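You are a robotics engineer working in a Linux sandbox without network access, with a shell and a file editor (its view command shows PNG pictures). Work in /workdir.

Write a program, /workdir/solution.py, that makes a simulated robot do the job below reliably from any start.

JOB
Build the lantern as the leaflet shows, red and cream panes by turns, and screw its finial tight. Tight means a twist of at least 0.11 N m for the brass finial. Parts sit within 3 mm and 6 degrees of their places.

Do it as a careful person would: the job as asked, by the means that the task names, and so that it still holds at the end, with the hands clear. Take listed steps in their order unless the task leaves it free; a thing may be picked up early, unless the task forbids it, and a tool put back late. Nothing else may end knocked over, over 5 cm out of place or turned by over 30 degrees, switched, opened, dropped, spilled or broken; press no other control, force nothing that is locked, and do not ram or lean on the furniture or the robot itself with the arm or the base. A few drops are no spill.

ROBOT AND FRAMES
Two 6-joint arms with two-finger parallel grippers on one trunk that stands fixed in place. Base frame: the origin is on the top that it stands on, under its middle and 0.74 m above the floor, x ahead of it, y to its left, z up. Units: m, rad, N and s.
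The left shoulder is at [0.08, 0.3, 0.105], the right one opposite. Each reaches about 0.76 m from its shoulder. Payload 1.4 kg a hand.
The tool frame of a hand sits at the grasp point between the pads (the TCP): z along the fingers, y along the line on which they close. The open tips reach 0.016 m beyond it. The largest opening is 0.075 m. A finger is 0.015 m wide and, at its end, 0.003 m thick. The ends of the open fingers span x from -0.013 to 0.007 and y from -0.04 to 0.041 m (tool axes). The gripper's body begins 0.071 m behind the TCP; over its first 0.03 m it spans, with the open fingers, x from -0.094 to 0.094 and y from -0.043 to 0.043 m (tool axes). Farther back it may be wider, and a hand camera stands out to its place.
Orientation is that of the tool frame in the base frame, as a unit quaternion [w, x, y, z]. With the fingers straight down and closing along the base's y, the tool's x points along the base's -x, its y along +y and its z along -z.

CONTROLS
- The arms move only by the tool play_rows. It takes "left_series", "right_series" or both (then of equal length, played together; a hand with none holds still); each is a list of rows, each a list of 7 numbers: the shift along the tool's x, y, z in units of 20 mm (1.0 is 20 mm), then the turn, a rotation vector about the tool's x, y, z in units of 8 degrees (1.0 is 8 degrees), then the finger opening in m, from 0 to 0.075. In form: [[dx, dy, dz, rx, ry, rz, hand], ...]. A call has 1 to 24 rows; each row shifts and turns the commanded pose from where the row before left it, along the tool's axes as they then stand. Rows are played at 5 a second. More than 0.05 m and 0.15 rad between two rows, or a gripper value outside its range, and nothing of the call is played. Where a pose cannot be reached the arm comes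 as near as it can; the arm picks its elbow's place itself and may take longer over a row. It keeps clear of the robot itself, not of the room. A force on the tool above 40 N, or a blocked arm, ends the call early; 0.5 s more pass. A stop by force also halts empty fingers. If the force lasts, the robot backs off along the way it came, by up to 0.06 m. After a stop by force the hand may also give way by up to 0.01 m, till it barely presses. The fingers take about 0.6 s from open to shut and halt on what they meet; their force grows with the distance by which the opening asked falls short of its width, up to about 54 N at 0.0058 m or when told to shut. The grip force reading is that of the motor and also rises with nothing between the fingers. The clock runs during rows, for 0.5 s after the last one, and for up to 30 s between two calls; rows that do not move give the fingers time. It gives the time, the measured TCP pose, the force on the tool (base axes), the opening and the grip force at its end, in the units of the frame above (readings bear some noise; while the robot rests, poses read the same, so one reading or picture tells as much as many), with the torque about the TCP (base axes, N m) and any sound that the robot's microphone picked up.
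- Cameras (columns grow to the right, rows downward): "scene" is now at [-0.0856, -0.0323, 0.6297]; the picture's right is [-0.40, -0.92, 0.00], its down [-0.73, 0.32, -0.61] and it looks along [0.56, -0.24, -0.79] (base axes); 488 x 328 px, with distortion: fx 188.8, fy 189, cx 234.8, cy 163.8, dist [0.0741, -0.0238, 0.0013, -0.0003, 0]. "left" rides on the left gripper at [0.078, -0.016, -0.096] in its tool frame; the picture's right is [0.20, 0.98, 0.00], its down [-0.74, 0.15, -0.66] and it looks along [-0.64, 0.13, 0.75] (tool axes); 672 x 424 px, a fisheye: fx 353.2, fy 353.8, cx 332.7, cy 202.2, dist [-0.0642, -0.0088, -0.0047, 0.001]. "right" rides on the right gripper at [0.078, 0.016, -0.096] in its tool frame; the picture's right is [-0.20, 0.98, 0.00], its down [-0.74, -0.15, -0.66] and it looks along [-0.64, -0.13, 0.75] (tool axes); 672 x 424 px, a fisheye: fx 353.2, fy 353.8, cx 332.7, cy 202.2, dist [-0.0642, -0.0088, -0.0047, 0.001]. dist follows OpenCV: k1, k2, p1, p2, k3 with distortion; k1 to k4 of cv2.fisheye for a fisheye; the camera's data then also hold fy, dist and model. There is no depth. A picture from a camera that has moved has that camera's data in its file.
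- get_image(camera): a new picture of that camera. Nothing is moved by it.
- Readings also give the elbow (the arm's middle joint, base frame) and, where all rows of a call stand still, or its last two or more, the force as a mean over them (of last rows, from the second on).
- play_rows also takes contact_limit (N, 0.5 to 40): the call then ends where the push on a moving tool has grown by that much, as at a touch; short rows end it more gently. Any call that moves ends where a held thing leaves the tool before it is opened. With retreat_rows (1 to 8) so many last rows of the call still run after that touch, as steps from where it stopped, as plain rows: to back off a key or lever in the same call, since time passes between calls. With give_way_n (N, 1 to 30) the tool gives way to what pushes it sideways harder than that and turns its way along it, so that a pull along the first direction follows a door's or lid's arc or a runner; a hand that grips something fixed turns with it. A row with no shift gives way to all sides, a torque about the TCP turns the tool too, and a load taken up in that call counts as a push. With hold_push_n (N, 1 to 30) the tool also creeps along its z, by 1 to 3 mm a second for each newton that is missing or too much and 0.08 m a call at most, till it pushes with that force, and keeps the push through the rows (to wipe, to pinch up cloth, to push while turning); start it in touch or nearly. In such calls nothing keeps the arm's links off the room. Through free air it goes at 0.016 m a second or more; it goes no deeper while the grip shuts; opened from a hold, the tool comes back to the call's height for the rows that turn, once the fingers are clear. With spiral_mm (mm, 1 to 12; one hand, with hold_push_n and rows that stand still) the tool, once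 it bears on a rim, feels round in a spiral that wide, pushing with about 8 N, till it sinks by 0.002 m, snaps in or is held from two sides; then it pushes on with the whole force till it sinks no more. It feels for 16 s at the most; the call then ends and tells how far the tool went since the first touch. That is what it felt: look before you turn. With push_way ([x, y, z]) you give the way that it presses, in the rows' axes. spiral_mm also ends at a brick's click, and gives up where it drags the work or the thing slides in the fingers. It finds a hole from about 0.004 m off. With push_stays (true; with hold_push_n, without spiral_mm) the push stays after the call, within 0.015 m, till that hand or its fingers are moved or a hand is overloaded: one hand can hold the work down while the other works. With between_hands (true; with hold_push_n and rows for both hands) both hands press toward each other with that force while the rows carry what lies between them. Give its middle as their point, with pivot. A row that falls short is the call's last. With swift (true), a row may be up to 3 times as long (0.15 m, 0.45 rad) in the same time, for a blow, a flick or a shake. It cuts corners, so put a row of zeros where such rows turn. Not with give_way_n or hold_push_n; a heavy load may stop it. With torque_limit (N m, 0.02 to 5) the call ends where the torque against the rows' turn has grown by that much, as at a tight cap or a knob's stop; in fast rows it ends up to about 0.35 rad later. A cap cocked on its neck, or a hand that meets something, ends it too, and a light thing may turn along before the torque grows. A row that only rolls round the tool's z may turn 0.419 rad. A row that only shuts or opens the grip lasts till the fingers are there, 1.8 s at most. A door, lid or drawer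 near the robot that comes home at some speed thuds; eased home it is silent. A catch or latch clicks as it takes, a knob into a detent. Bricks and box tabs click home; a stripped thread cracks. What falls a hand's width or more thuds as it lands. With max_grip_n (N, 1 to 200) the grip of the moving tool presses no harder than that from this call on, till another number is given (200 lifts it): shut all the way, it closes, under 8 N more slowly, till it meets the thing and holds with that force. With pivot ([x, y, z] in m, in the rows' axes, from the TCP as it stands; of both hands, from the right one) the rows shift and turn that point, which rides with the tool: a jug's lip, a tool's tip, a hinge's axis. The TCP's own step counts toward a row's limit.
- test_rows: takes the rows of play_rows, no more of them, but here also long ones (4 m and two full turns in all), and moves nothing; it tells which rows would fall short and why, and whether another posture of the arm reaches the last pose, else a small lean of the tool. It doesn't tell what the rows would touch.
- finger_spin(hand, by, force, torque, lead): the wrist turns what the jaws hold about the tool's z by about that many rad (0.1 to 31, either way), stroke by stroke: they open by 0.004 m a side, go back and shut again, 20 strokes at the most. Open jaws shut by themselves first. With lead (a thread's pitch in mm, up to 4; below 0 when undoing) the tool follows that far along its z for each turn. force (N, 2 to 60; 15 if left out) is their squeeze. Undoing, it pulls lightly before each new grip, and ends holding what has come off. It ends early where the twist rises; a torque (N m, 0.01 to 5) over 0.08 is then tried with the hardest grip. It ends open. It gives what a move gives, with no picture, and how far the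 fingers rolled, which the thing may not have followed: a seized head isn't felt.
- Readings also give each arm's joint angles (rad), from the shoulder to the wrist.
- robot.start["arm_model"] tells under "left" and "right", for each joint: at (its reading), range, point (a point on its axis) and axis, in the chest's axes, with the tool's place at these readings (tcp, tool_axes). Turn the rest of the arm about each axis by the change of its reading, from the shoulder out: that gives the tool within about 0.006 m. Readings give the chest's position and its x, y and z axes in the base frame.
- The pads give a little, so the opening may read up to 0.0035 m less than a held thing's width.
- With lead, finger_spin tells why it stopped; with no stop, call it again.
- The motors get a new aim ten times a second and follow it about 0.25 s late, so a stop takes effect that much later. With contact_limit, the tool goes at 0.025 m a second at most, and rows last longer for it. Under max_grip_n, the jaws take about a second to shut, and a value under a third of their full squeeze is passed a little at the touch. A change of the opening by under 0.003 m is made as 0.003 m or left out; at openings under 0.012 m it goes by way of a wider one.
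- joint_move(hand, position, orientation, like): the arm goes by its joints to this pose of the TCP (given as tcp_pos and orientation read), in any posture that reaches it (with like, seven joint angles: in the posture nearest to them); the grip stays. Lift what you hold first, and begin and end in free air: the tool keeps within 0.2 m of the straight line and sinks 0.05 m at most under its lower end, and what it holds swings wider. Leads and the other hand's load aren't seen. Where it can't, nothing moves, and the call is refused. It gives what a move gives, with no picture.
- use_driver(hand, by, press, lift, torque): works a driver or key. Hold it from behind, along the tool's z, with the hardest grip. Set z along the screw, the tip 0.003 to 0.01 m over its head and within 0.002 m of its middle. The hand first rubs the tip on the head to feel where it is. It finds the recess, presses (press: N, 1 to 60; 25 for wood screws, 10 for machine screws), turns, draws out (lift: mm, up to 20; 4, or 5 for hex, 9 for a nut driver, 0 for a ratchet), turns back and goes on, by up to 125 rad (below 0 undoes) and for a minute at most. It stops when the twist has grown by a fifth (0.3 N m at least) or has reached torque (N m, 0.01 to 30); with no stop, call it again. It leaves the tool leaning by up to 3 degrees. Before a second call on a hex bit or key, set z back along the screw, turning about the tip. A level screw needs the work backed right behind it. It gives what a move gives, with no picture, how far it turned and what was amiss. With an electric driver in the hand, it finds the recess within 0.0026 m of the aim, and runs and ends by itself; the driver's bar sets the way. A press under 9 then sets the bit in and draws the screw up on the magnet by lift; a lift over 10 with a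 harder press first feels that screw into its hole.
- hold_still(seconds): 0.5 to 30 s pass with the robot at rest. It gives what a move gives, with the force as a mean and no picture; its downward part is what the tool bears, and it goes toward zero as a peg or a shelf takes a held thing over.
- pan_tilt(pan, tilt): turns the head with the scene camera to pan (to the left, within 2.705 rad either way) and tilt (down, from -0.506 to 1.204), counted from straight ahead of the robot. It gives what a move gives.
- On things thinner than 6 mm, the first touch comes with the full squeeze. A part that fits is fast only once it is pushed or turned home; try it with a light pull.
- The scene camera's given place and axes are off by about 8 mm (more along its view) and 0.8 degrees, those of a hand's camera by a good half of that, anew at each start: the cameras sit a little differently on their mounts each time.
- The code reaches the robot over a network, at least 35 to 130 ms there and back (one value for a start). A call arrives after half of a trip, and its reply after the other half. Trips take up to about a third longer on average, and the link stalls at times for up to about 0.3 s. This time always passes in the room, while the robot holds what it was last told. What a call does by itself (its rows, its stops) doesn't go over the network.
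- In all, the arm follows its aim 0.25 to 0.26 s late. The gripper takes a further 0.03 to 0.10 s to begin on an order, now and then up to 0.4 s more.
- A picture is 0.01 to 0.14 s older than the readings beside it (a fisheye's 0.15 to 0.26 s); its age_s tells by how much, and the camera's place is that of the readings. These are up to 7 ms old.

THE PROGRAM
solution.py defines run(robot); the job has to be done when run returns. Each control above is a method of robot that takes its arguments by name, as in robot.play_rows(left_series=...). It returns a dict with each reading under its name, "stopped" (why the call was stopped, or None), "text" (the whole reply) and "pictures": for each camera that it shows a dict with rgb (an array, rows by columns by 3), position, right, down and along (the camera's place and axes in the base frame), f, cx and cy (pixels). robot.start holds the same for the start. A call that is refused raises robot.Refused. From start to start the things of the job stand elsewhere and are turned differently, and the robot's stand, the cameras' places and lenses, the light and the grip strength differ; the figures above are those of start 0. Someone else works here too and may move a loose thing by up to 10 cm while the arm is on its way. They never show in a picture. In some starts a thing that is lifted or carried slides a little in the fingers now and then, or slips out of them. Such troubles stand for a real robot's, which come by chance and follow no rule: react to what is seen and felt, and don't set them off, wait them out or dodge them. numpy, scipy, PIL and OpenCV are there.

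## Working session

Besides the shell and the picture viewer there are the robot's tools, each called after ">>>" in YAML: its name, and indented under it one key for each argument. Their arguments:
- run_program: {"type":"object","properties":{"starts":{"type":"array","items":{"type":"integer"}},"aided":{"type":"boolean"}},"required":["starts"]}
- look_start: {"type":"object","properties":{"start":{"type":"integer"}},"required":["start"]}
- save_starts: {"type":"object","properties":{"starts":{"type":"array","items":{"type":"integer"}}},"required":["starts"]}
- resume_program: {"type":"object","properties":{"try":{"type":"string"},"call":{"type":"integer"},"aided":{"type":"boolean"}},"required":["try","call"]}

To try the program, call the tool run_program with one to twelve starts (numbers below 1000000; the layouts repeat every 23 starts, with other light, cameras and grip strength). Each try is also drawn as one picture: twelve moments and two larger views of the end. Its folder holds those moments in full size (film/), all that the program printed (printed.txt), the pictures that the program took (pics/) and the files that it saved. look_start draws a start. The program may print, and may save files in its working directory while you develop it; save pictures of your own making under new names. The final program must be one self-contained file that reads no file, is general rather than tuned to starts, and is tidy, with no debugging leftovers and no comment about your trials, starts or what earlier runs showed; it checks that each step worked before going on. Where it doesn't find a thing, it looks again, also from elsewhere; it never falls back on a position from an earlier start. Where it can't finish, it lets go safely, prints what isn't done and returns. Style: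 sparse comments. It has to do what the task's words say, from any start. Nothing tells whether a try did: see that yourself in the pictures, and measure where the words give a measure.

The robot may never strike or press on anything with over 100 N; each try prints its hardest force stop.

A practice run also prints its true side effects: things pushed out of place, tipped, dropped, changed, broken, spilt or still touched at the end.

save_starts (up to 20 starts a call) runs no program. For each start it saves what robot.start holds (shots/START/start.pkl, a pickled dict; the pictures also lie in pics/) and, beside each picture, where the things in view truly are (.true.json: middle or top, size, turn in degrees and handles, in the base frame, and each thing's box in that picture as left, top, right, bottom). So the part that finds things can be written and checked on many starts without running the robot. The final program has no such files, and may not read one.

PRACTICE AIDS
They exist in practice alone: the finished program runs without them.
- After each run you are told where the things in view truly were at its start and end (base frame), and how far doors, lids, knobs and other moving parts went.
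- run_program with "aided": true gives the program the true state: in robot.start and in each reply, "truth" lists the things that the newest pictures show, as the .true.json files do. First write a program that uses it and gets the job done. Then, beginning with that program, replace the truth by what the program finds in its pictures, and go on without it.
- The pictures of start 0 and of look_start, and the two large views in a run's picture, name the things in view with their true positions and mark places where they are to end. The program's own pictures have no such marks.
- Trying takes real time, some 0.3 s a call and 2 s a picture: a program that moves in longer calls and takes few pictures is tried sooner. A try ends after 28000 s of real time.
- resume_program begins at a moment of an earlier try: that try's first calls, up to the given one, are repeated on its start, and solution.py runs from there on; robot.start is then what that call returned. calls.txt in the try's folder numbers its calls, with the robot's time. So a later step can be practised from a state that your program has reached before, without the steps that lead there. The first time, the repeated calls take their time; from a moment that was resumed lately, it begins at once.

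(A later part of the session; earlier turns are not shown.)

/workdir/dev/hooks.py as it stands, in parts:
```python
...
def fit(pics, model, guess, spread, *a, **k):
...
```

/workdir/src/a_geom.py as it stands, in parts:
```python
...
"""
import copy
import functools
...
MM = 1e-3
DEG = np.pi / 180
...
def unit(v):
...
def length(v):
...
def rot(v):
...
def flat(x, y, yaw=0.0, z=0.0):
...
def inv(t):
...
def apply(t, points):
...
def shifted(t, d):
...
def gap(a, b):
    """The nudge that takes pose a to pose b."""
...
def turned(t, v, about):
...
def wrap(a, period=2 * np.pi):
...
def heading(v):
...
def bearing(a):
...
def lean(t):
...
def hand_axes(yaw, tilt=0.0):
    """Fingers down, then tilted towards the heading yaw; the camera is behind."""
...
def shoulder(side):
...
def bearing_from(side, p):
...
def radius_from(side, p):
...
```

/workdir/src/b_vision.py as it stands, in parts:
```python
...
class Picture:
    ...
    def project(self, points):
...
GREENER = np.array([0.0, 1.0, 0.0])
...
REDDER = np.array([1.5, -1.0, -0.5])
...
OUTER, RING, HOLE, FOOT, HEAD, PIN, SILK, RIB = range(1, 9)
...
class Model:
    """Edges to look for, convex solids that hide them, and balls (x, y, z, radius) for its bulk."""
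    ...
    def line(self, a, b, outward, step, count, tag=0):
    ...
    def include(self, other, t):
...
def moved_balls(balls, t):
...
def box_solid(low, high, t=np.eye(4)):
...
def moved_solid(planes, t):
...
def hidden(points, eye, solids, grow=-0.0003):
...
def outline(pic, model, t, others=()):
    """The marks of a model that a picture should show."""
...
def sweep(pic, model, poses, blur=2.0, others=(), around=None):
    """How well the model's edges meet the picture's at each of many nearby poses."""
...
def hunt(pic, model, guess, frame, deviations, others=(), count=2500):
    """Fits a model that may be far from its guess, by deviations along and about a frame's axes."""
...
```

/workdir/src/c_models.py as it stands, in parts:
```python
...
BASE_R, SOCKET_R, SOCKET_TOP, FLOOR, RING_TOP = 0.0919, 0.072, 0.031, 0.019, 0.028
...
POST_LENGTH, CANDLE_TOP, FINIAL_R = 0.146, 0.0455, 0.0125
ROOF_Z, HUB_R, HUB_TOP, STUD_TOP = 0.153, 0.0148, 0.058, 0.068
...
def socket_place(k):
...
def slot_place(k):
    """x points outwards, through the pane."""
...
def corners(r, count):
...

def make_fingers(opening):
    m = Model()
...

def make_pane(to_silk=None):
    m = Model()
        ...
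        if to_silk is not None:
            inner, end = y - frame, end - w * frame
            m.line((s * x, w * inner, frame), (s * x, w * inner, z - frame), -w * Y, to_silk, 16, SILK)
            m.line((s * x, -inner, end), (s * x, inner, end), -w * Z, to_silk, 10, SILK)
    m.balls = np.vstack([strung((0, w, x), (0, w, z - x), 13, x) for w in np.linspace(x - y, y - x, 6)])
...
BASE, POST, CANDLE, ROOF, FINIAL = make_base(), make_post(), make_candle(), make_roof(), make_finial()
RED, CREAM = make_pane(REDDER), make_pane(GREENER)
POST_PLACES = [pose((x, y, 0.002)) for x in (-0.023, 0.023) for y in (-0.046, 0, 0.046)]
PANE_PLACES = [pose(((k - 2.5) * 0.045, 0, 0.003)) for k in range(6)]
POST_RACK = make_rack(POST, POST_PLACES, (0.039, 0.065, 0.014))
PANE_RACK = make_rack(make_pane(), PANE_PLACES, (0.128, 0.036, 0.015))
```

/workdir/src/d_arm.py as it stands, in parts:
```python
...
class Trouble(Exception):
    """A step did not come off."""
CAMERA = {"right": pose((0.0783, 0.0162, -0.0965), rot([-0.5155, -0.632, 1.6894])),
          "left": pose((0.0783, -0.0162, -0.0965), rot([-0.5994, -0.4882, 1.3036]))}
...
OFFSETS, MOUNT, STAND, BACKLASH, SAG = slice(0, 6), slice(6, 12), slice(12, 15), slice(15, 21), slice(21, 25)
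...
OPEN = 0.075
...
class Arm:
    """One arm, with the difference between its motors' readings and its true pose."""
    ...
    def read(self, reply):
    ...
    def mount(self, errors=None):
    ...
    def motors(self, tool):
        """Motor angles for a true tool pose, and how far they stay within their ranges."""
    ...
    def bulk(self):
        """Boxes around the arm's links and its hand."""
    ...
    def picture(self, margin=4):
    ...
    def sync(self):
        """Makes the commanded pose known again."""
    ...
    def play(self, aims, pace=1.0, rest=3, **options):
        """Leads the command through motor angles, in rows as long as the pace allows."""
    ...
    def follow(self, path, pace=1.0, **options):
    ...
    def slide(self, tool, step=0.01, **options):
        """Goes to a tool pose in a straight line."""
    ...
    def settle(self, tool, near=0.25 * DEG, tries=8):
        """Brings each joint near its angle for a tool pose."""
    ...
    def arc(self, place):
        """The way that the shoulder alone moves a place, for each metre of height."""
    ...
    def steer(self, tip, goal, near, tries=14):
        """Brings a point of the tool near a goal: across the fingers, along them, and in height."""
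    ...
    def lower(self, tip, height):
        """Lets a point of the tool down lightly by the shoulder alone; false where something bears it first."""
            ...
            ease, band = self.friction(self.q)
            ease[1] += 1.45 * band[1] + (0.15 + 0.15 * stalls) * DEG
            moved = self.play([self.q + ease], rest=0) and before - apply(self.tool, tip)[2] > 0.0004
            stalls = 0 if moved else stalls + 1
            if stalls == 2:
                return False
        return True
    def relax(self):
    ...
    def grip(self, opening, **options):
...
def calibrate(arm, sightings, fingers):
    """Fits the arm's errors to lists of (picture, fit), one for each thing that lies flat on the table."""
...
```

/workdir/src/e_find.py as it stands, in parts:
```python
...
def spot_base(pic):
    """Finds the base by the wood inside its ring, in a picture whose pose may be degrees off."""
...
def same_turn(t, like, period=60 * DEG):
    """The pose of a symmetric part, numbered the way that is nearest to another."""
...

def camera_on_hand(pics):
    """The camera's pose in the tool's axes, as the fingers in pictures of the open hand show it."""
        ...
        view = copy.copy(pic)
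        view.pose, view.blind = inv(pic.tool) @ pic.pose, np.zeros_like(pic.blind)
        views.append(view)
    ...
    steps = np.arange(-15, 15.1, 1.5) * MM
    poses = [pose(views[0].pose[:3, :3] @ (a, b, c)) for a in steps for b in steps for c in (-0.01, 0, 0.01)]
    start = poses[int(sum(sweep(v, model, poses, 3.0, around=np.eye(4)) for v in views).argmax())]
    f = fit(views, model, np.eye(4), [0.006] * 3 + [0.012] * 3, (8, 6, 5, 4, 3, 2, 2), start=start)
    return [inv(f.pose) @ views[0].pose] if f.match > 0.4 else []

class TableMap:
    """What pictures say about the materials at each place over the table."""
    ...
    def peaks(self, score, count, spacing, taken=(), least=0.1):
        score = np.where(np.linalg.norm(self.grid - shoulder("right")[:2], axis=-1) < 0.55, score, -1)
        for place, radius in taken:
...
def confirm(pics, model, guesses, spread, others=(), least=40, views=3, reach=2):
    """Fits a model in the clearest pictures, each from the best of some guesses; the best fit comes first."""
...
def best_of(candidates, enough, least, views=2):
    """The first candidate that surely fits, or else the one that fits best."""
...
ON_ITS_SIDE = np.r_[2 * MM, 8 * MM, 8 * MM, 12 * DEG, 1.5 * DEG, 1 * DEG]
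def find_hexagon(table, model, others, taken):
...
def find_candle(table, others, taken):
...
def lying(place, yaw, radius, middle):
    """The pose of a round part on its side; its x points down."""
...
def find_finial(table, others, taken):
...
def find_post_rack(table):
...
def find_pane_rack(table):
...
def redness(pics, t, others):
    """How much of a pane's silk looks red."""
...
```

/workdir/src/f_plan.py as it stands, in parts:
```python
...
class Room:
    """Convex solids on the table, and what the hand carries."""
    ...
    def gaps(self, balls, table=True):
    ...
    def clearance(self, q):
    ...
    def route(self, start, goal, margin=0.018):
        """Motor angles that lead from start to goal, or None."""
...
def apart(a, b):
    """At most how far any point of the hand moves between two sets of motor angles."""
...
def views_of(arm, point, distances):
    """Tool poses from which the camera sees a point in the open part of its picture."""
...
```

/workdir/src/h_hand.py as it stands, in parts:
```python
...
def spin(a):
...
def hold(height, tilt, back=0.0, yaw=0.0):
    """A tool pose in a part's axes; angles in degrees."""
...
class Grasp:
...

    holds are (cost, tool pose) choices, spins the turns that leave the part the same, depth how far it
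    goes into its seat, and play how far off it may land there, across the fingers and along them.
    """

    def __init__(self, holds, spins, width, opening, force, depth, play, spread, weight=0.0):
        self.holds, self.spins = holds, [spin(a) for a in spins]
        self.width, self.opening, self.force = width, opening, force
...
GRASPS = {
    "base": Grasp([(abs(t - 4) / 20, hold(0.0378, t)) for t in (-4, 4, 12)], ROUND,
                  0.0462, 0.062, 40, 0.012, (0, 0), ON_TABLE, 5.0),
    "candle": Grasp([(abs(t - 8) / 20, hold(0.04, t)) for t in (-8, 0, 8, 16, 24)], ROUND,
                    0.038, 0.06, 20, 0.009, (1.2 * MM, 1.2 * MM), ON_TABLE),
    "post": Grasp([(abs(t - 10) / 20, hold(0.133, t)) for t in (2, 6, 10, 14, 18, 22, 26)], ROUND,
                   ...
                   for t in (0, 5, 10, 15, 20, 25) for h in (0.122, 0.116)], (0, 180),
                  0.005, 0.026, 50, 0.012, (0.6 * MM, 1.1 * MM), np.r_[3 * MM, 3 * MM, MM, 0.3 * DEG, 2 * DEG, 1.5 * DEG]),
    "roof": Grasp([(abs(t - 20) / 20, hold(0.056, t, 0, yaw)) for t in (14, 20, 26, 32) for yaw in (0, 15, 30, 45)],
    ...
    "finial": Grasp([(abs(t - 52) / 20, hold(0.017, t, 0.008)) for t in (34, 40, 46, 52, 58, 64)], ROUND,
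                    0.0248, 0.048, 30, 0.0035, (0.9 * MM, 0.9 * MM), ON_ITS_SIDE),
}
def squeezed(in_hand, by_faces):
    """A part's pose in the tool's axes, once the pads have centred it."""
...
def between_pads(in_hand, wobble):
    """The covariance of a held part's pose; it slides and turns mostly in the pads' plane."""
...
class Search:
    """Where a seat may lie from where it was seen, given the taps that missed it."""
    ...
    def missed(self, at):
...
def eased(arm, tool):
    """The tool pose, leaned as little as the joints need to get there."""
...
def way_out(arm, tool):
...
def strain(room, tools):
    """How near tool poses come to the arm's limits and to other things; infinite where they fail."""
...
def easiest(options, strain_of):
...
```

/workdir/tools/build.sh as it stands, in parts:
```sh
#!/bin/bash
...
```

View /workdir/view/a.png

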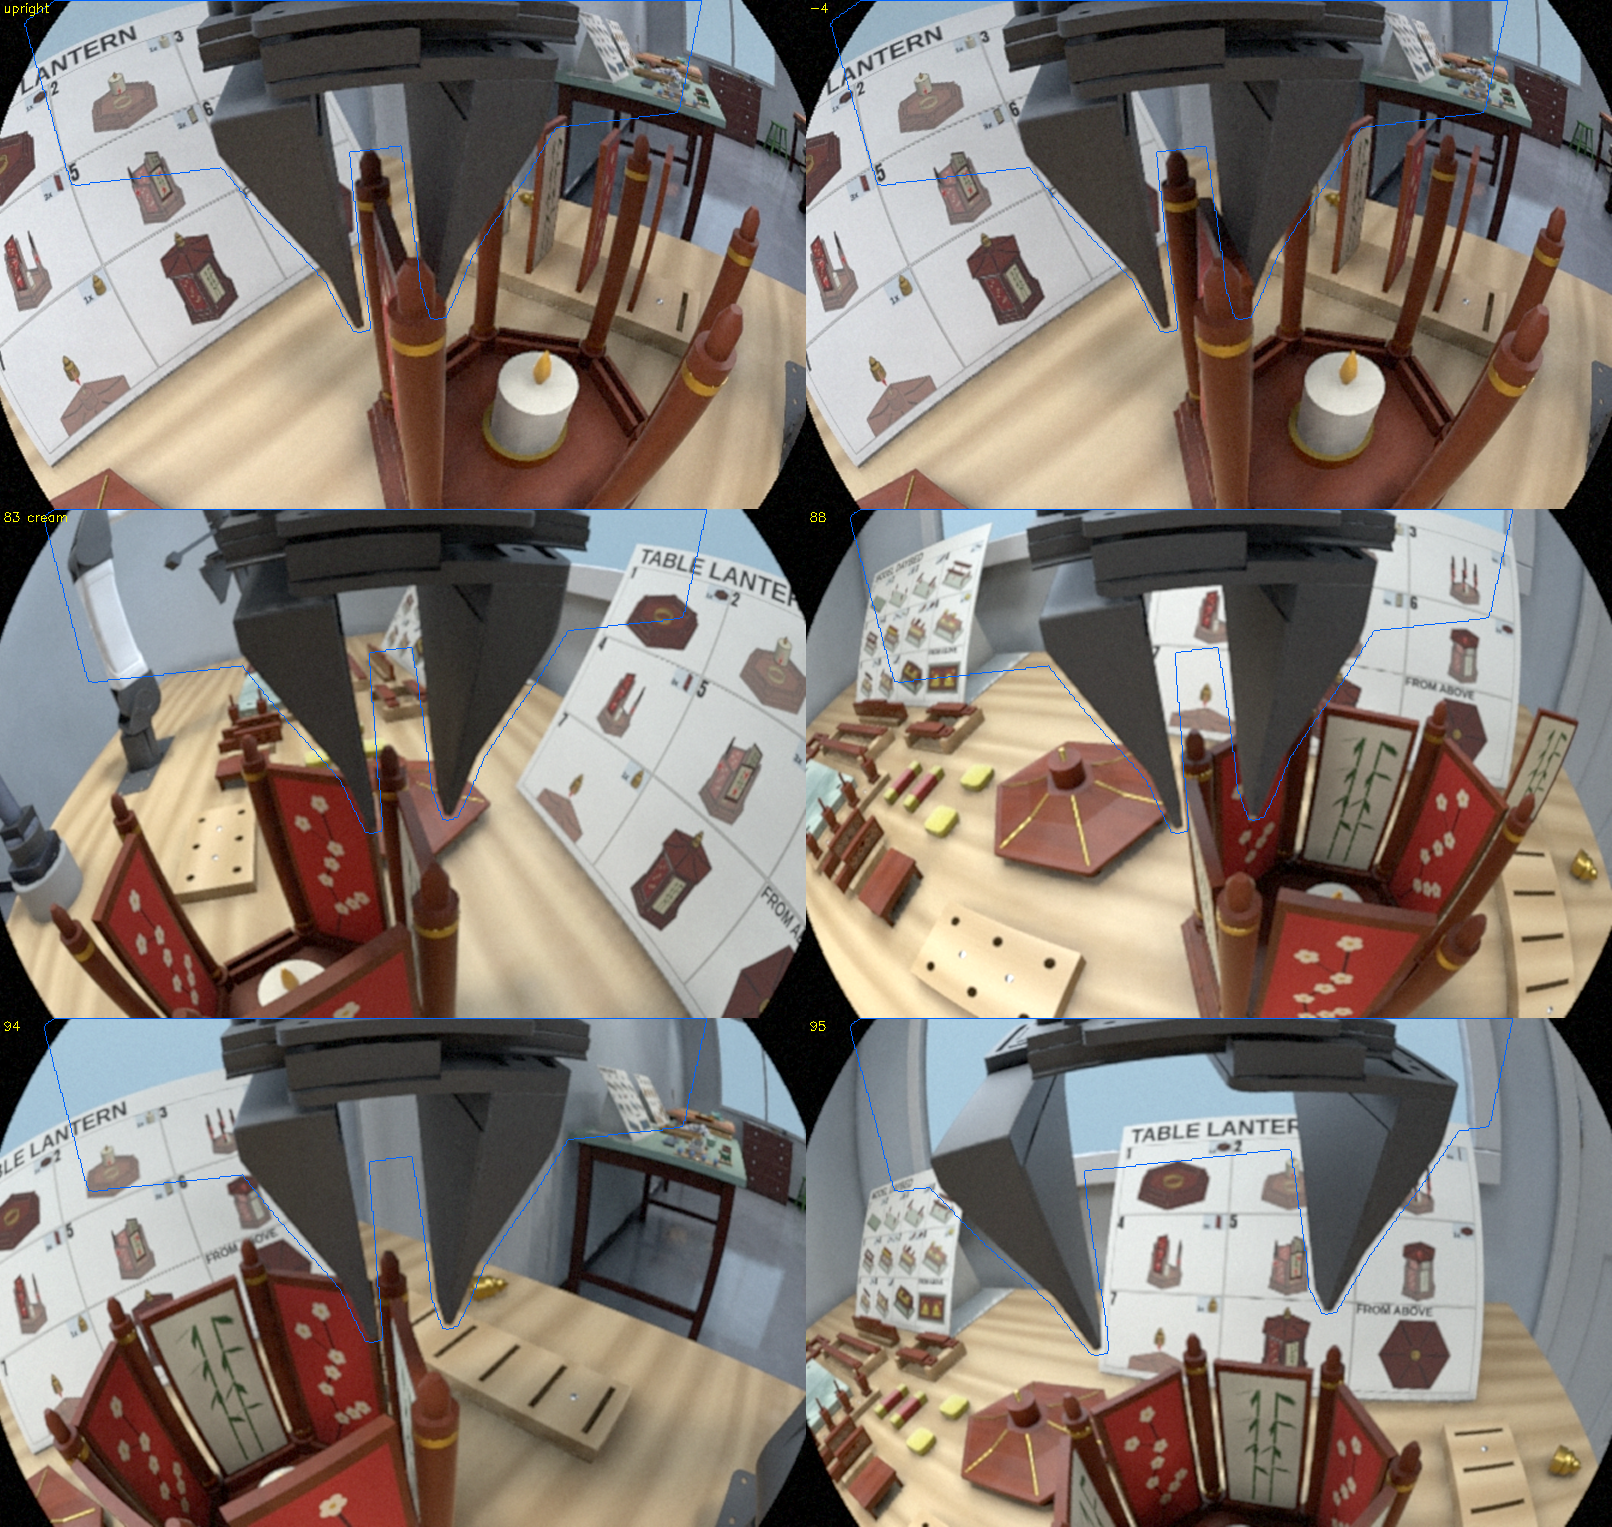

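```bash
cd /workdir && cp -r src /workdir/view/src_034 && python3 - <<'E'
import re
def sub(fn,a,b,count=1):
    s=open(fn).read(); assert a in s,(fn,a); open(fn,'w').write(s.replace(a,b,count))
# pane model
sub('src/c_models.py','def make_pane(to_silk=None):','def make_pane(to_silk=None, proud=0.0):')
sub('src/c_models.py','''            inner, end = y - frame, end - w * frame
            m.line((s * x, w * inner, frame), (s * x, w * inner, z - frame), -w * Y, to_silk, 16, SILK)
            m.line((s * x, -inner, end), (s * x, inner, end), -w * Z, to_silk, 10, SILK)''','''            face, inner, end = s * (x + proud), y - frame, end - w * frame
            m.line((face, w * inner, frame), (face, w * inner, z - frame), -w * Y, to_silk, 16, SILK)
            m.line((face, -inner, end), (face, inner, end), -w * Z, to_silk, 10, SILK)''')
sub('src/c_models.py','make_pane(REDDER), make_pane(GREENER)','make_pane(REDDER, 0.0004), make_pane(GREENER)')
# camera on hand
sub('src/e_find.py','def camera_on_hand(pics):','def camera_on_hand(side, pics):')
sub('src/e_find.py','view.pose, view.blind = inv(pic.tool) @ pic.pose, np.zeros_like(pic.blind)','view.pose, view.blind = CAMERA[side], np.zeros_like(pic.blind)')
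sub('src/e_find.py','poses = [pose(views[0].pose[:3, :3] @ (a, b, c))','poses = [pose(CAMERA[side][:3, :3] @ (a, b, c))')
sub('src/e_find.py','return [inv(f.pose) @ views[0].pose] if','return [inv(f.pose) @ CAMERA[side]] if')
sub('src/e_find.py','axis=-1) < 0.55, score, -1)','axis=-1) < 0.6, score, -1)')
# lower
sub('src/d_arm.py','''            ease[1] += 1.45 * band[1] + (0.15 + 0.15 * stalls) * DEG
            moved = self.play([self.q + ease], rest=0) and before - apply(self.tool, tip)[2] > 0.0004
            stalls = 0 if moved else stalls + 1
            if stalls == 2:
                return False''','''            ease[1] += 1.45 * band[1] + (0.15 + 0.2 * stalls) * DEG
            moved = self.play([self.q + ease], rest=0) and before - apply(self.tool, tip)[2] > 0.0004
            stalls = 0 if moved else stalls + 1
            if stalls == 4 or stalls >= 2 and self.force[2] > 2.2:
                return False''')
sub('src/c_models.py','''def make_fingers(opening):''','''def blind_out(pic, balls, margin=3):
    uv = pic.project(balls[:, :3])
    reach = pic.f[0] * balls[:, 3] / np.linalg.norm(balls[:, :3] - pic.pose[:3, 3], axis=1) + margin
    points = (uv[:, None] + reach[:, None, None] * corners(1.0, 8)).reshape(-1, 2)
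    cv2.fillConvexPoly(pic.blind, cv2.convexHull(np.rint(points).astype(np.int32)), 1)


def make_fingers(opening):''')
E
cat > src/g_work.py <<'E'


# ---------------------------------------------------------------- the workplace

class Part:
    """A loose part with its pose, or one that sits on a host."""

    def __init__(self, name, model, t=None):
        self.name, self.model = name, model
        self.leave(t)

    def leave(self, t, host=None):
        self.place, self.host = t, host

    @property
    def pose(self):
        return placed(self.place, self.host)

    def solids(self):
        return [moved_solid(s, self.pose) for s in self.model.solids]


class Lost(Trouble):
    """A part is not where it was."""

    def __init__(self, part):
        super().__init__(f"the {part.name} is not where it was")
        self.part = part


def placed(t, host):
    return t if host is None else host.pose @ t


def level(t):
    return flat(t[0, 3], t[1, 3], heading(t[:3, 0]))


def found(t, name):
    if t is None:
        raise Trouble(f"the {name} is not to be seen")
    return t


def reaching(side, radius, around, z, yaw=0, tilt=0, out=0):
    """A tool pose by its radius and bearing from the shoulder; angles in degrees."""
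    p = shoulder(side) * [1, 1, 0] + bearing(around * DEG) * radius + z * Z
    return pose(p, rot(bearing((around - 90) * DEG) * out * DEG) @ hand_axes((around + yaw) * DEG, tilt * DEG))


SURVEY = ([(0.15, a, 0.195, 0, 14) for a in (-50, -15, 20, 55)]
          + [(0.25, a, 0.205, -80, 0, 15) for a in (55, 20, -15)] + [(0.25, a, 0.205, 80, 0, 15) for a in (-15, -50, -85)]
          + [(0.36, a, 0.205, 80, 0, 20) for a in (-50, -20, 15)])
ROUGH = np.r_[[6 * MM] * 3, [1.2 * DEG] * 3]
WIDE = (8, 6, 5, 4, 3, 2, 2, 1.5)


class Workplace:
    """Knows where everything is, and moves a hand among it."""

    def __init__(self, robot):
        self.arm, self.other = Arm(robot, "right"), Arm(robot, "left")
        self.parts, self.fixed = [], []
        self.base = self.held = self.in_hand = None
        self.offsets = itertools.cycle((0, 12, -12, 6, -6))

    def solids(self, *without):
        return self.fixed + self.other.bulk() + [s for p in self.parts if p not in without
                                                 and self.held not in (p, p.host or p) for s in p.solids()]

    def built(self):
        return [p for p in self.parts if self.base in (p, p.host)]

    def lantern(self):
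        """A model of the base with what is built on it."""
        m = Model().include(BASE, np.eye(4))
        for part in self.parts:
            if part.host is self.base and part.name in ("post", "roof"):
                m.include(part.model, part.place)
            elif part.host is self.base:
                m.solids += [moved_solid(s, part.place) for s in part.model.solids]
        return m

    def covers(self, pic, *without):
        """The solids that may hide something in a picture."""
        carried = self.held is not None and self.held not in without
        return self.solids(*without) + ([moved_solid(s, pic.tool @ self.in_hand) for s in self.held.model.solids]
                                        if carried else [])

    def room(self, *without, opening=None):
        load = None if self.held is None else moved_balls(self.held.model.balls, self.in_hand)
        return Room(self.arm, self.solids(*without), load, opening)

    def travel(self, tool):
        goal, spare = self.arm.motors(tool)
        room = self.room()
        path = spare > -0.005 and (room.route(self.arm.q, goal, 0.018 + self.arm.doubt) or room.route(self.arm.q, goal, 0.009))
        if not path:
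            raise Trouble("no free way for the hand")
        if not self.arm.follow([q for q in path for _ in range(2)][:-1]):
            raise Trouble("the hand was stopped on its way")

    def open_to(self, opening):
        """Sets the empty fingers, once nothing stands in their way."""
        rooms = [self.room(opening=o) for o in np.linspace(self.arm.opening, opening, 4)]
        for _ in range(5):
            if min(room.clearance(self.arm.q) for room in rooms) < min(0.005, rooms[0].clearance(self.arm.q)) - MM:
                self.arm.slide(eased(self.arm, shifted(self.arm.tool, Z * 0.015)), rest=0)
        self.arm.opening = opening

    def viewpoints(self, point, count, distances, without):
        """Free tool poses that show a point from different sides."""
        room, others, options, chosen = self.room(), self.solids(*without), [], []
        for t in views_of(self.arm, point, distances):
            q, spare = self.arm.motors(t)
            eye = (t @ self.arm.mount())[:3, 3]
            if spare > 0.03 and room.clearance(q) > 0.02 and not hidden(point[None], eye, others, 0.004)[0]:
                options.append((t, q, unit(eye - point)))
        while options and len(chosen) < count:
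            best = max(options, key=lambda o: min([length(o[2] - c[2]) for c in chosen] + [9])
                       - 0.1 * apart(o[1], self.arm.q))
            chosen.append(best)
            options = [o for o in options if length(o[2] - best[2]) > 0.15]
        return [t for t, _, _ in sorted(chosen, key=lambda c: c[1][5])]

    def pictures_of(self, point, count, distances=(0.16, 0.2), without=()):
        pics = []
        for t in self.viewpoints(point, count, distances, without):
            self.travel(t)
            pics.append(self.arm.picture())
        return pics

    def rise(self):
        """Takes both hands up from where they start, and the left one aside."""
        for arm in (self.other, self.arm):
            p = arm.tool[:3, 3]
            around = bearing_from(arm.side, p) / DEG
            arm.slide(reaching(arm.side, radius_from(arm.side, p) - 0.02, around, 0.165, 0, 8), rest=0)
            aside = 40 if arm.side == "left" else around
            arm.follow([arm.motors(reaching(arm.side, 0.24, aside, 0.225, 0, 19))[0]], rest=0)

    def look_round(self):
        """Pictures of the whole table from above, each time from other places."""
        pics, offset = [], next(self.offsets)
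        for radius, around, *rest in SURVEY:
            tool = reaching("right", radius, around + offset, *rest)
            q = self.arm.motors(tool)[0]
            if not self.fixed:
                self.arm.follow([q])
            elif self.room().clearance(q) > 0.012:
                self.travel(tool)
            else:
                continue
            pics.append(self.arm.picture(18 if self.arm.doubt else 6))
            if self.held is not None:
                blind_out(pics[-1], moved_balls(self.held.model.balls, pics[-1].tool @ self.in_hand))
        return pics

    def sightings(self, pics, part, others=()):
        fits = [(p, fit(p, part.model, part.pose, ROUGH, WIDE, others)) for p in pics]
        return [(p, f) for p, f in fits if f.seen > 120 and f.match > 0.6]

    def survey(self):
        """Finds all parts, and learns the arm's errors from how base and roof look from different sides."""
        arm, pics = self.arm, self.look_round()
        fingers = camera_on_hand("right", pics[:6])
        if fingers:
            arm.errors[MOUNT] = gap(CAMERA["right"], fingers[0])

        def adjust(parts, sightings):
            for part, seen in zip(parts, sightings):
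                if len(seen) < (3 if part is self.base else 1):
                    raise Trouble(f"the {part.name} is not to be seen")
            for part, t in zip(parts, calibrate(arm, sightings, fingers)):
                part.leave(t)
            for p in pics:
                arm.place(p)

        for pic in pics:
            arm.place(pic, 8)
        self.base = base = Part("base", BASE)
        adjust([base], [[(p, f) for p in pics for f in [spot_base(p)] if f]])
        adjust([base], [self.sightings(pics, base)])
        table = TableMap(pics)
        self.list_racks(table, [base])
        self.roof, self.candle, self.finial = Part("roof", ROOF), Part("candle", CANDLE), Part("finial", FINIAL)
        loose = [self.roof, self.candle, self.finial]
        for part in loose:
            part.leave(found(self.seek(part, table), part.name))
            self.parts.append(part)
        pics += self.pictures_of(apply(base.pose, 0.025 * Z), 5, (0.19,), [base])
        if fit(pics[-1], BASE, base.pose, ROUGH, WIDE, self.solids(base)).match < 0.45:
            raise Lost(base)
        for _ in range(2):
            adjust([base, self.roof], [self.sightings(pics, p, self.solids(p)) for p in (base, self.roof)])
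        self.list_racks(TableMap(pics), [base] + loose)

    def list_racks(self, table, loose):
        posts, panes = level(found(find_post_rack(table), "post rack")), level(found(find_pane_rack(table), "pane rack"))
        self.posts = sorted((Part("post", POST, posts @ t) for t in POST_PLACES), key=lambda p: p.pose[:2, 3] @ (0.3, 1))
        self.panes = sorted((Part("pane", RED, panes @ t) for t in PANE_PLACES), key=lambda p: p.pose[0, 3])
        self.parts = loose + self.posts + self.panes
        self.fixed = [moved_solid(POST_RACK.solids[-1], posts), moved_solid(PANE_RACK.solids[-1], panes),
                      box_solid((0, -1, -0.1), (0.3, 1, 0.5), pose(X * (self.panes[-1].pose[0, 3] + 0.062), rot(Y * 15 * DEG))),
                      box_solid((0.12, posts[1, 3] + 0.1, 0), (1, 1, 0.07)),
                      box_solid((-0.075, -0.045, 0), (0.015, 0.045, 0.7))]
        reds = np.array([redness(table.pics, p.pose, self.solids(p)) for p in self.panes])
        if np.isnan(reds).any() or np.sort(reds)[3] - np.sort(reds)[2] < 0.15:
            raise Trouble("red and cream panes can't be told apart")
        for k in np.argsort(reds)[:3]:
            self.panes[k].model = CREAM

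    def seek(self, part, table):
        """Searches the table for a part."""
        near = [p for p in (self.base, self.roof) if p is not part and p is not self.held and p in self.parts]
        if part is self.base:
            taken = [(p.pose[:3, 3], 0.14) for p in near if p.host is None]
            t = find_hexagon(table, self.lantern(), self.solids(*self.built()), taken)
            return t if t is None else same_turn(t, part.pose)
        others = self.solids(part)
        if part is self.roof:
            return find_hexagon(table, ROOF, others, [(self.base.pose[:3, 3], 0.14)])
        if part is self.candle:
            return find_candle(table, others, [])
        if part is self.finial:
            return find_finial(table, others, [(self.base.pose[:3, 3], 0.09)])
        return None

    def locate(self, part, table, places):
        """Looks for a part at the (pose, host) places where it may well be, and then all over the table."""
        model, own = (self.lantern(), self.built()) if part is self.base else (part.model, [part])
        for t, host in places:
            seen = best_of([confirm(table.pics, model, [placed(t, host)], ROUGH / 3, self.solids(*own), 20)], 1.0, 0.5)
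            if seen is not None:
                return part.leave(seen if host is None else t, host)
        part.leave(found(self.seek(part, table), part.name))
E
python3 - <<'E'
def sub(fn,a,b,count=1):
    s=open(fn).read(); assert a in s,(fn,a); open(fn,'w').write(s.replace(a,b,count))
f='/workdir/src/h_hand.py'
sub(f,'''    holds are (cost, tool pose) choices, spins the turns that leave the part the same, depth how far it
    goes into its seat, and play how far off it may land there, across the fingers and along them.
    """

    def __init__(self, holds, spins, width, opening, force, depth, play, spread, weight=0.0):
        self.holds, self.spins = holds, [spin(a) for a in spins]''','''    holds are (cost, tool pose) choices, makeshifts those that only serve to put the part down another way,
    spins the turns that leave it the same, depth how far it goes into its seat, and play how far off it
    may land there, across the fingers and along them.
    """

    def __init__(self, holds, spins, width, opening, force, depth, play, spread, weight=0.0, makeshifts=()):
        self.holds, self.makeshifts, self.spins = holds, makeshifts, [spin(a) for a in spins]''')
sub(f,'''0.005, 0.026, 50, 0.012, (0.6 * MM, 1.1 * MM), np.r_[3 * MM, 3 * MM, MM, 0.3 * DEG, 2 * DEG, 1.5 * DEG]),''','''0.005, 0.032, 50, 0.012, (0.6 * MM, 1.1 * MM), np.r_[3 * MM, 3 * MM, MM, 0.3 * DEG, 2 * DEG, 1.5 * DEG],
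                  makeshifts=[(10 * (0.11 - h), hold(h, t, 0.004, 90)) for t in (10, 20) for h in (0.106, 0.096, 0.086)]),''')
sub(f,'''0.0248, 0.048, 30, 0.0035, (0.9 * MM, 0.9 * MM), ON_ITS_SIDE),''','''0.0248, 0.048, 30, 0.0035, (0.9 * MM, 0.9 * MM), ON_ITS_SIDE,
                    makeshifts=[(0, hold(0.014, 90, 0.008) @ spin(roll)) for roll in (0, 180)]),''')
E
cat > src/i_build.py <<'E'


NEARBY = np.r_[2 * MM, 2 * MM, 1.2 * MM, 0.3 * DEG, 0.3 * DEG, 0.6 * DEG]
SWAY = np.r_[2 * MM, 2 * MM, MM, 0.4 * DEG, 0.4 * DEG, 1.5 * DEG]
SLID = np.r_[4 * MM, 0.3 * MM, 5 * MM, 0.1 * DEG, 6 * DEG, 0.1 * DEG]
ORIGIN = np.zeros(3)


class Hand(Workplace):
    """Takes parts and seats them."""

    def __init__(self, robot):
        super().__init__(robot)
        self.berths = {"post": [], "pane": []}

    def best_spin(self, part, t, g):
        """The least effort of holding a part at a pose, and the turn of it that gives this."""
        grasp = GRASPS[part.name]
        room, shut = (Room(self.arm, self.solids(part), None, o) for o in (grasp.opening, grasp.width))
        return easiest([(0, s) for s in grasp.spins], lambda s: effort(room, shut, t @ s @ g, grasp.depth))

    def hold_for(self, part, target, holds=None, start=None):
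        """The least effort of bringing a part to a target, and the hold that gives it."""
        def both_ends(g):
            cost = self.best_spin(part, part.pose if start is None else start, g)[0]
            return cost if np.isinf(cost) else cost + self.best_spin(part, target, g)[0]

        return easiest(GRASPS[part.name].holds if holds is None else holds, both_ends)

    def best_hold(self, part, target, holds=None):
        g = self.hold_for(part, target, holds)[1]
        if g is None:
            raise Trouble(f"the hand can't get at the {part.name}")
        return self.best_spin(part, part.pose, g)[1] @ g

    def see(self, part):
        """Looks at a part once more, or at the lantern that it sits in."""
        pic = self.arm.picture()
        if part.host is self.base:
            return self.see_lantern(pic)
        f = fit(pic, part.model, part.pose, GRASPS[part.name].spread, WIDE, self.covers(pic, part))
        if f.match < 0.4:
            raise Lost(part)
        part.leave(f.pose)

    def see_lantern(self, pic):
        f = fit(pic, self.lantern(), level(self.base.pose), NEARBY, WIDE, self.covers(pic, *self.built()))
        if f.seen > 40 and f.match < 0.45:
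            raise Lost(self.base)
        if f.seen > 40:
            self.base.leave(f.pose)

    def see_roof(self, pic):
        f = fit(pic, ROOF, self.roof.pose, SWAY, WIDE, self.covers(pic, *self.built()))
        if f.seen < 40 or f.match < 0.45:
            raise Lost(self.roof)
        self.roof.leave(inv(self.base.pose) @ f.pose, self.base)

    def see_host(self, host, pic):
        if host is self.roof:
            self.see_roof(pic)
        elif host is self.base:
            self.see_lantern(pic)

    def see_held(self, pic, least=0.0):
        """Finds how the part lies in the fingers; a change under least doesn't count."""
        part, t = self.held, pic.tool @ self.in_hand
        others = self.solids() + [s for p in self.parts if p.host is part for s in p.solids()]
        f = fit(pic, part.model, t, between_pads(self.in_hand, 0.03 * DEG), WIDE, others)
        f = fit(pic, part.model, t, between_pads(self.in_hand, 0.2 * DEG), (1.5, 1.5), others, f.pose)
        if f.seen > 20 and f.match < 0.6:
            slid = hunt(pic, part.model, t, pic.tool, SLID, others, 1000)
            f = slid if slid.match > f.match + 0.2 else f
        if f.seen > 20 and f.match > 0.4 and length(gap(t, f.pose)[:3]) > least:
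            self.in_hand = inv(pic.tool) @ f.pose

    def check_grip(self):
        if self.held is not None and self.arm.width < 0.002:
            part, self.held, self.arm.load = self.held, None, 0.0
            raise Lost(part)

    def approach(self, part, g):
        """Brings the open fingers round a part."""
        arm = self.arm
        self.open_to(GRASPS[part.name].opening)
        self.travel(way_out(arm, part.pose @ g)[-1])
        self.see(part)
        arm.sync()
        way_in = way_out(arm, part.pose @ g)[1::-1] + [shifted(part.pose @ g, Z * 0.001)]
        if not arm.follow([arm.motors(t)[0] for t in way_in], pace=0.25, rest=0):
            raise Lost(part)
        arm.steer(ORIGIN, (part.pose @ g)[:3, 3], [MM, 1.2 * MM, 1.5 * MM])

    def take(self, part, g):
        arm, grasp = self.arm, GRASPS[part.name]
        self.approach(part, g)
        arm.play([], rest=2)
        self.see(part)
        if abs(arm.grip(0, max_grip_n=grasp.force, rest=6) - grasp.width) > 0.003:
            arm.grip(grasp.opening)
            raise Lost(part)
        self.held, self.in_hand = part, squeezed(inv(arm.tool) @ part.pose, part.name == "pane")
        if part.name in self.berths and lean(part.pose) < 10 * DEG:
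            self.berths[part.name].append(shifted(level(part.pose), Z * part.pose[2, 3]))
        arm.load = grasp.weight
        arm.slide(shifted(arm.tool, Z * (grasp.depth + 0.006)), step=0.004, pace=0.15)
        self.check_grip()
        if part.name != "pane":
            self.see_held(arm.picture())

    def let_go(self, t, host=None):
        arm, grasp = self.arm, GRASPS[self.held.name]
        arm.load = 0.0
        arm.relax()
        arm.grip(grasp.width + 0.004, rest=6)
        if self.held.name == "pane":
            # A pane that still rocks would fall against the side of its slot.
            arm.play([], rest=14)
            arm.grip(0.013, rest=5)
            arm.grip(0.017, rest=4)
        arm.grip(grasp.opening - 0.004, rest=2)
        self.held.leave(t, host)
        self.held = None
        self.lift_hand()

    def lift_hand(self):
        self.arm.follow([self.arm.motors(t)[0] for t in way_out(self.arm, self.arm.tool)], pace=0.3)

    def set_down(self, t):
        """Puts what the hand holds on the table, or in its rack."""
        arm = self.arm
        if self.held.name in self.berths:
            return self.put(t, None)
        self.travel(shifted(t @ inv(self.in_hand), Z * 0.018))
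        self.check_grip()
        arm.slide(shifted(t @ inv(self.in_hand), Z * 0.002), step=0.004, pace=0.15, rest=0)
        arm.lower(self.in_hand[:3, 3], t[2, 3] - 0.006)
        self.let_go(arm.tool @ self.in_hand)

    def put(self, seat, host):
        """Brings what the hand holds to its seat on a host, and taps until it sinks in."""
        arm, part, grasp = self.arm, self.held, GRASPS[self.held.name]
        turn = self.best_spin(part, placed(seat, host), inv(self.in_hand))[1]
        if turn is None:
            self.set_down(part.pose)
            raise Trouble(f"the {part.name} lies awry in the fingers")
        seat = seat @ turn

        def over(height, aside=ORIGIN):
            return shifted(placed(seat, host) @ inv(self.in_hand), Z * height + aside)

        def look():
            pic = arm.picture()
            if part is not self.roof:
                self.see_host(host, pic)
            self.see_held(pic, (4 if part.name == "pane" else 1.5) * MM)

        outside = 0.006 * Z
        if part.name == "pane" and host is not None:
            outwards = unit(host.pose[:3, :3] @ seat[:3, 3] * [1, 1, 0])
            outside = outwards * (0.026 - 0.008 * outwards @ over(0)[:3, 1])
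        self.travel(eased(arm, over(grasp.depth + 0.005, outside)))
        self.check_grip()
        look()
        arm.sync()
        search, across = Search(grasp.play), unit(over(0)[:3, 1] * [1, 1, 0])
        axes = np.array([across, np.cross(Z, across)])

        def rim():
            return placed(seat, host)[:3, 3] + Z * grasp.depth

        def foot():
            return apply(arm.tool, self.in_hand[:3, 3]) - rim()

        def aim(aside):
            goal = rim() + aside + 0.0035 * arm.arc(rim())
            return arm.steer(self.in_hand[:3, 3], goal, np.r_[grasp.play / 2, 1.6 * MM])

        for tap in range(24):
            aside = search.best() @ axes
            arm.slide(over(grasp.depth + 0.004, aside), pace=0.15, rest=0)
            if part is self.roof:
                arm.settle(over(grasp.depth + 0.0035, aside))
            if tap % 6 == 0:
                aim(aside)
                arm.play([], rest=2)
                look()
            self.check_grip()
            if not aim(aside):
                search.missed(axes @ aside)
                arm.sync()
                continue
            here = foot()
            if arm.lower(self.in_hand[:3, 3], rim()[2] - min(0.005, 0.6 * grasp.depth)) and length(foot()[:2]) < 0.007:
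                break
            search.missed(axes @ (here - arm.arc(rim()) * here[2]))
        else:
            raise Trouble(f"the {part.name} doesn't go in")
        self.check_grip()
        if part is not self.finial:
            arm.slide(over(-0.001, foot() * [1, 1, 0]), step=0.002, pace=0.08, rest=0)
            arm.lower(self.in_hand[:3, 3], rim()[2] - grasp.depth - 0.003)
        self.let_go(seat, host)
        self.see_host(host, arm.picture())

    def stations(self, part):
        """(cost, pose) choices of free places where a part may be put down to be taken anew."""
        now, room = part.pose[:3, 3], Room(self.arm, self.solids(part))
        if part.name in self.berths:
            return [(0, t) for t in self.berths[part.name]
                    if all(length(p.pose[:2, 3] - t[:2, 3]) > 0.012 for p in self.parts if p.name == part.name)]
        options = []
        for radius, around, yaw in itertools.product(np.arange(0.2, 0.38, 0.03), range(-80, 40, 8), (-80, 80)):
            p = shoulder("right") + radius * bearing(around * DEG)
            t = lying(p, (around + yaw) * DEG, FINIAL_R, 0.014) if part is self.finial else flat(*p[:2])
            if room.gaps(moved_balls(part.model.balls, t), table=False).min() > 0.03:
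                options.append((20 * length((p - now)[:2]), t))
        return options

    def fetch(self, part, target):
        """Takes a part so that it can be brought to a target; it may have to be put down another way first."""
        if np.isinf(self.hold_for(part, target)[0]):
            holds = GRASPS[part.name].makeshifts
            station = easiest(self.stations(part),
                              lambda t: self.hold_for(part, t, holds)[0] + self.hold_for(part, target, start=t)[0])[1]
            if station is None:
                raise Trouble(f"the hand can't get at the {part.name}")
            self.take(part, self.best_hold(part, station, holds))
            self.set_down(station)
        self.take(part, self.best_hold(part, target))


class Builder(Hand):
    def handy_place(self):
        """A free place for the base at which the hand reaches all its seats with ease."""
        now, options = level(self.base.pose), []
        room = Room(self.arm, self.solids(self.base, self.candle))
        for radius, around in itertools.product(np.arange(0.23, 0.305, 0.01), np.arange(-40, 50, 2) * DEG):
            t = same_turn(flat(*(shoulder("right") + radius * bearing(around))[:2], around), now)
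            clear = room.gaps(moved_balls(BASE.balls, t), table=False).min()
            options.append((abs(radius - 0.27) + 0.1 * length(gap(now, t)[:3]) + 3 * max(0.0, 0.03 - clear)
                            + max(0.0, 0.22 - length(gap(t, self.roof.pose)[:2])), t))
        return min(options, key=lambda o: o[0])[1]

    def draw_base_near(self):
        target = self.handy_place()
        d = gap(level(self.base.pose), target)
        if self.held is None and (length(d[:3]) > 0.015 or abs(d[5]) > 6 * DEG):
            self.take(self.base, self.best_hold(self.base, target))
        if self.held is self.base:
            self.set_down(target)
            self.base.leave(level(self.base.pose))
            self.see(self.base)

    def install(self, part, seat):
        if self.held not in (None, part):
            self.set_down(self.held.pose)
        if part is self.roof and self.held is None:
            g = self.best_hold(part, self.base.pose @ seat)
            self.open_to(OPEN)
            self.travel(shifted(self.base.pose @ seat @ self.best_spin(part, self.base.pose @ seat, g)[1] @ g, Z * 0.016))
            self.see_lantern(self.arm.picture())
        if self.held is None:
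            self.fetch(part, self.base.pose @ seat)
        self.put(seat, self.base)

    def fill(self, parts, seats):
        """Puts those of some like parts that are still loose into the seats that are still empty, far ones first."""
        for seat in sorted(seats, key=lambda t: -radius_from("right", (self.base.pose @ t)[:3, 3])):
            if not any(p.host is self.base and length(gap(p.place, seat)[:3]) < 0.01 for p in parts):
                self.install(min((p for p in parts if p.host is None), key=lambda p: p is not self.held), seat)

    def slants(self):
        """How far each pane leans in its slot."""
        self.open_to(OPEN)
        angles = np.arange(-4.5, 4.6, 0.5) * DEG
        scores = np.zeros((len(self.panes), len(angles)))
        for pic in self.pictures_of(apply(self.base.pose, 0.11 * Z), 5, (0.17, 0.2), self.built()):
            self.see_lantern(pic)
            for row, pane in zip(scores, self.panes):
                others = self.solids(pane)
                row += (len(outline(pic, pane.model, pane.pose, others))
                        * sweep(pic, pane.model, [pane.pose @ pose(r=rot(Y * a)) for a in angles], 2.0, others))
        return angles[scores.argmax(1)]

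    def straighten_panes(self):
        for _ in range(3):
            leaning = [pane for pane, slant in zip(self.panes, self.slants()) if abs(slant) > 2.2 * DEG]
            if not leaning:
                return
            for pane in leaning:
                self.approach(pane, self.best_hold(pane, pane.pose))
                self.arm.grip(0, max_grip_n=10, rest=8)
                self.held = pane
                self.let_go(pane.place, self.base)

    def build_frame(self):
        self.fill([self.candle], [pose(Z * FLOOR)])
        if not any(p.host is self.base for p in self.posts) and self.held in (None, self.base):
            self.draw_base_near()
        self.fill(self.posts, [socket_place(k) for k in range(6)])
        for model, first in ((RED, 0), (CREAM, 1)):
            self.fill([p for p in self.panes if p.model is model], [slot_place(k) for k in range(first, 6, 2)])
        if self.roof.host is None and self.held is None:
            self.straighten_panes()
        self.fill([self.roof], [pose(Z * ROOF_Z)])
E
cat > src/j_finial.py <<'E'


# ---------------------------------------------------------------- the finial

EAVE = BASE_R * np.cos(30 * DEG)
UNKNOWN_ARM = np.r_[[18 * MM] * 3, [4 * DEG] * 3]
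PINCHES = [spin(side) @ pose((EAVE + 0.008, 0, 0.015), hand_axes(np.pi, 90 * DEG)) @ spin(roll)
           for side in range(30, 360, 60) for roll in (-90, 90)]
TURNING = hold(0.02, 44, 0.005)
THREAD, TIGHT = 0.0065, 0.21


def backed(tool, back, aside=0.0):
    return tool @ pose((aside, 0, -back))


class Fitter(Builder):
    def __init__(self, robot):
        super().__init__(robot)
        self.steadied = self.tight = False

    @contextlib.contextmanager
    def left_hand(self):
        self.arm, self.other = self.other, self.arm
        try:
            yield self.arm
        finally:
            self.arm, self.other = self.other, self.arm

    def steady_roof(self):
        """The frame sways, so the left hand holds the roof by its eave while the finial is turned."""
        self.open_to(OPEN)
        self.travel(reaching("right", 0.25, bearing_from("right", self.base.pose[:3, 3]) / DEG - 55, 0.2, 0, 15))
        with self.left_hand() as arm:
            room = Room(arm, self.solids(), None, 0.024)
            pinch = easiest([(0, self.roof.pose @ g) for g in PINCHES], lambda t: strain(room, [t, backed(t, 0.11, 0.02)]))[1]
            if pinch is None:
                raise Trouble("the left hand can't get at the roof")
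            self.learn_left_arm(pinch)
            self.open_to(0.024)
            arm.sync()
            for back in (0.02, 0.0, -0.003):
                arm.slide(backed(pinch, back), step=0.004, pace=0.15, rest=0)
                arm.settle(backed(pinch, back))
                arm.play([], rest=2)
                f = fit(arm.picture(), self.lantern(), self.base.pose, NEARBY, WIDE)
                arm.origin = self.base.pose @ inv(f.pose) @ arm.origin
                if back > 0:
                    continue
                self.steadied = 0.002 < arm.grip(0, max_grip_n=50, rest=6) < 0.008
                if self.steadied:
                    return
                arm.grip(0.024)
        raise Trouble("the left hand gets no hold of the roof")

    def learn_left_arm(self, pinch):
        """Learns the left arm's errors from how the lantern looks on the way to it."""
        arm = self.arm
        arm.grip(OPEN)
        pics, seen = [arm.picture(18)], []
        for back, aside in ((0.11, 0.02), (0.08, 0.02), (0.03, 0.0)):
            self.travel(backed(pinch, back, aside))
            pic = arm.picture(10)
            f = hunt(pic, self.lantern(), self.base.pose, pic.pose, UNKNOWN_ARM / (3 if seen else 1))
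            if f.seen < 120 or f.match < 0.42:
                raise Lost(self.base)
            pics, seen = pics + [pic], seen + [(pic, f)]
            place, = calibrate(arm, [seen], camera_on_hand("left", pics))
            arm.origin = level(self.base.pose) @ inv(place) @ arm.origin

    def withdraw_left(self):
        with self.left_hand() as arm:
            if self.steadied:
                arm.relax()
                arm.grip(0.009, rest=6)
                arm.grip(0.022, rest=2)
                self.steadied = False
            if arm.tool[2, 2] > -0.5:
                arm.slide(backed(arm.tool, 0.05), step=0.005, pace=0.2, rest=0)
                self.travel(reaching("left", 0.24, 10, 0.225, 0, 19))

    def see_finial(self):
        """How far the finial stands above the hub."""
        pic = self.arm.picture()
        self.see_roof(pic)
        f = fit(pic, FINIAL, self.finial.pose, np.r_[0.5 * MM, 0.5 * MM, 2 * MM, [0.3 * DEG] * 3], WIDE)
        if f.match > 0.35:
            self.finial.leave(pose(Z * max(HUB_TOP, (inv(self.roof.pose) @ f.pose)[2, 3])), self.roof)
        return self.finial.place[2, 3] - HUB_TOP

    def round_finial(self, yaw):
        p = apply(self.base.pose, Z * (ROOF_Z + 0.001 + self.finial.place[2, 3]))
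        return flat(p[0], p[1], bearing_from("right", p) + yaw * DEG, p[2]) @ TURNING

    def swing_to(self, yaw, **options):
        now = wrap(heading(self.arm.tool[:3, 2]) - heading(self.round_finial(0)[:3, 2])) / DEG
        yaws = np.linspace(now, yaw, 2 + int(abs(yaw - now) / 4.5))[1:]
        return self.arm.follow([self.arm.motors(self.round_finial(y))[0] for y in yaws], rest=0, **options)

    def stroke(self, start, end, pace):
        """Turns the finial by one swing of the wrist; true where the twist stops it."""
        arm = self.arm
        self.swing_to(start)
        arm.steer(ORIGIN, self.round_finial(start)[:3, 3], [MM, 1.5 * MM, 1.5 * MM])
        held = abs(arm.grip(0, max_grip_n=28, rest=5) - 2 * FINIAL_R) < 0.004
        stopped = held and not self.swing_to(end, pace=pace, torque_limit=TIGHT) and "torque" in (arm.reply["stopped"] or "")
        arm.relax()
        arm.grip(0.042, rest=3)
        if not held:
            raise Lost(self.finial)
        return stopped

    def screw_finial(self):
        self.open_to(0.042)
        self.travel(self.round_finial(30))
        stops = 0
        for n in range(48):
            if stops or n % 4 == 0:
                self.arm.sync()
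                left = self.see_finial()
            if stops and left > 0.001:
                self.stroke(-40, 52, 0.5)
                stops = 0
            stops = stops + 1 if self.stroke(54, -42, 1.0 if left > 0.0018 else 0.5) else 0
            if stops == 2:
                self.tight = True
                return self.lift_hand()
        raise Trouble("the finial doesn't come tight")

    def fit_finial(self):
        seat = pose(Z * (HUB_TOP + THREAD))
        if not self.steadied:
            self.steady_roof()
        if self.finial.host is None:
            if self.held is None:
                self.fetch(self.finial, self.roof.pose @ seat)
            self.put(seat, self.roof)
        self.screw_finial()
E
cat > src/k_job.py <<'E'


# ---------------------------------------------------------------- the whole job

class Job(Fitter):
    def __init__(self, robot):
        super().__init__(robot)
        self.mishaps = (Trouble, robot.Refused)
        self.surveyed, self.strays = False, []

    def regain(self):
        """After a mishap, lifts the hand and looks where the loose parts are now."""
        self.arm.sync()
        self.check_grip()
        self.lift_hand()
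        if not self.steadied:
            self.withdraw_left()
        if not self.surveyed:
            return
        if self.held is None:
            self.open_to(OPEN)
        table = TableMap(self.look_round())
        self.check_grip()
        loose = [p for p in (self.base, self.roof, self.candle, self.finial) if p.host is None]
        for part in loose + [p for p in self.strays if p not in loose]:
            if part is not self.held:
                self.locate(part, table, [(part.place, part.host)])
        self.strays = []

    def work(self):
        """Takes the job up wherever it stands."""
        if not self.surveyed:
            self.survey()
            self.surveyed = True
        self.build_frame()
        self.fit_finial()

    def persevere(self, tries=14):
        for attempt in range(tries):
            try:
                if attempt:
                    self.regain()
                return self.work()
            except self.mishaps as mishap:
                print(f"Setback: {mishap}.")
                if isinstance(mishap, Lost):
                    self.strays.append(mishap.part)

    def stand_down(self):
        """Puts down what is still held, and takes both hands away."""
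        with contextlib.suppress(*self.mishaps):
            self.check_grip()
            if self.held is not None:
                self.set_down(self.held.pose)
        with contextlib.suppress(*self.mishaps):
            if self.held is not None:
                self.arm.lower(ORIGIN, 0.02)
                self.let_go(self.arm.tool @ self.in_hand)
        with contextlib.suppress(*self.mishaps):
            self.withdraw_left()
        with contextlib.suppress(*self.mishaps):
            if self.surveyed:
                self.travel(reaching("right", 0.22, bearing_from("right", self.base.pose[:3, 3]) / DEG - 60, 0.22, 0, 19))

    def report(self):
        loose = collections.Counter(p.name for p in self.parts if p.host is None and p is not self.base)
        if self.tight:
            print("The lantern is built and its finial is tight.")
        elif self.surveyed:
            print("Not done:", *(f"{count} x {name} not fitted," for name, count in loose.items()), "finial not tight.")
        else:
            print("Not done: the parts were not all found, so nothing is built.")
E
cat > src/z_run.py <<'E'


def run(robot):
    job = Job(robot)
    job.rise()
    job.persevere()
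    job.stand_down()
    job.report()
E
sed -i 's/^import copy$/import collections\nimport contextlib\nimport copy/' src/a_geom.py; tools/build.sh && echo ok
```

```text
ok
```

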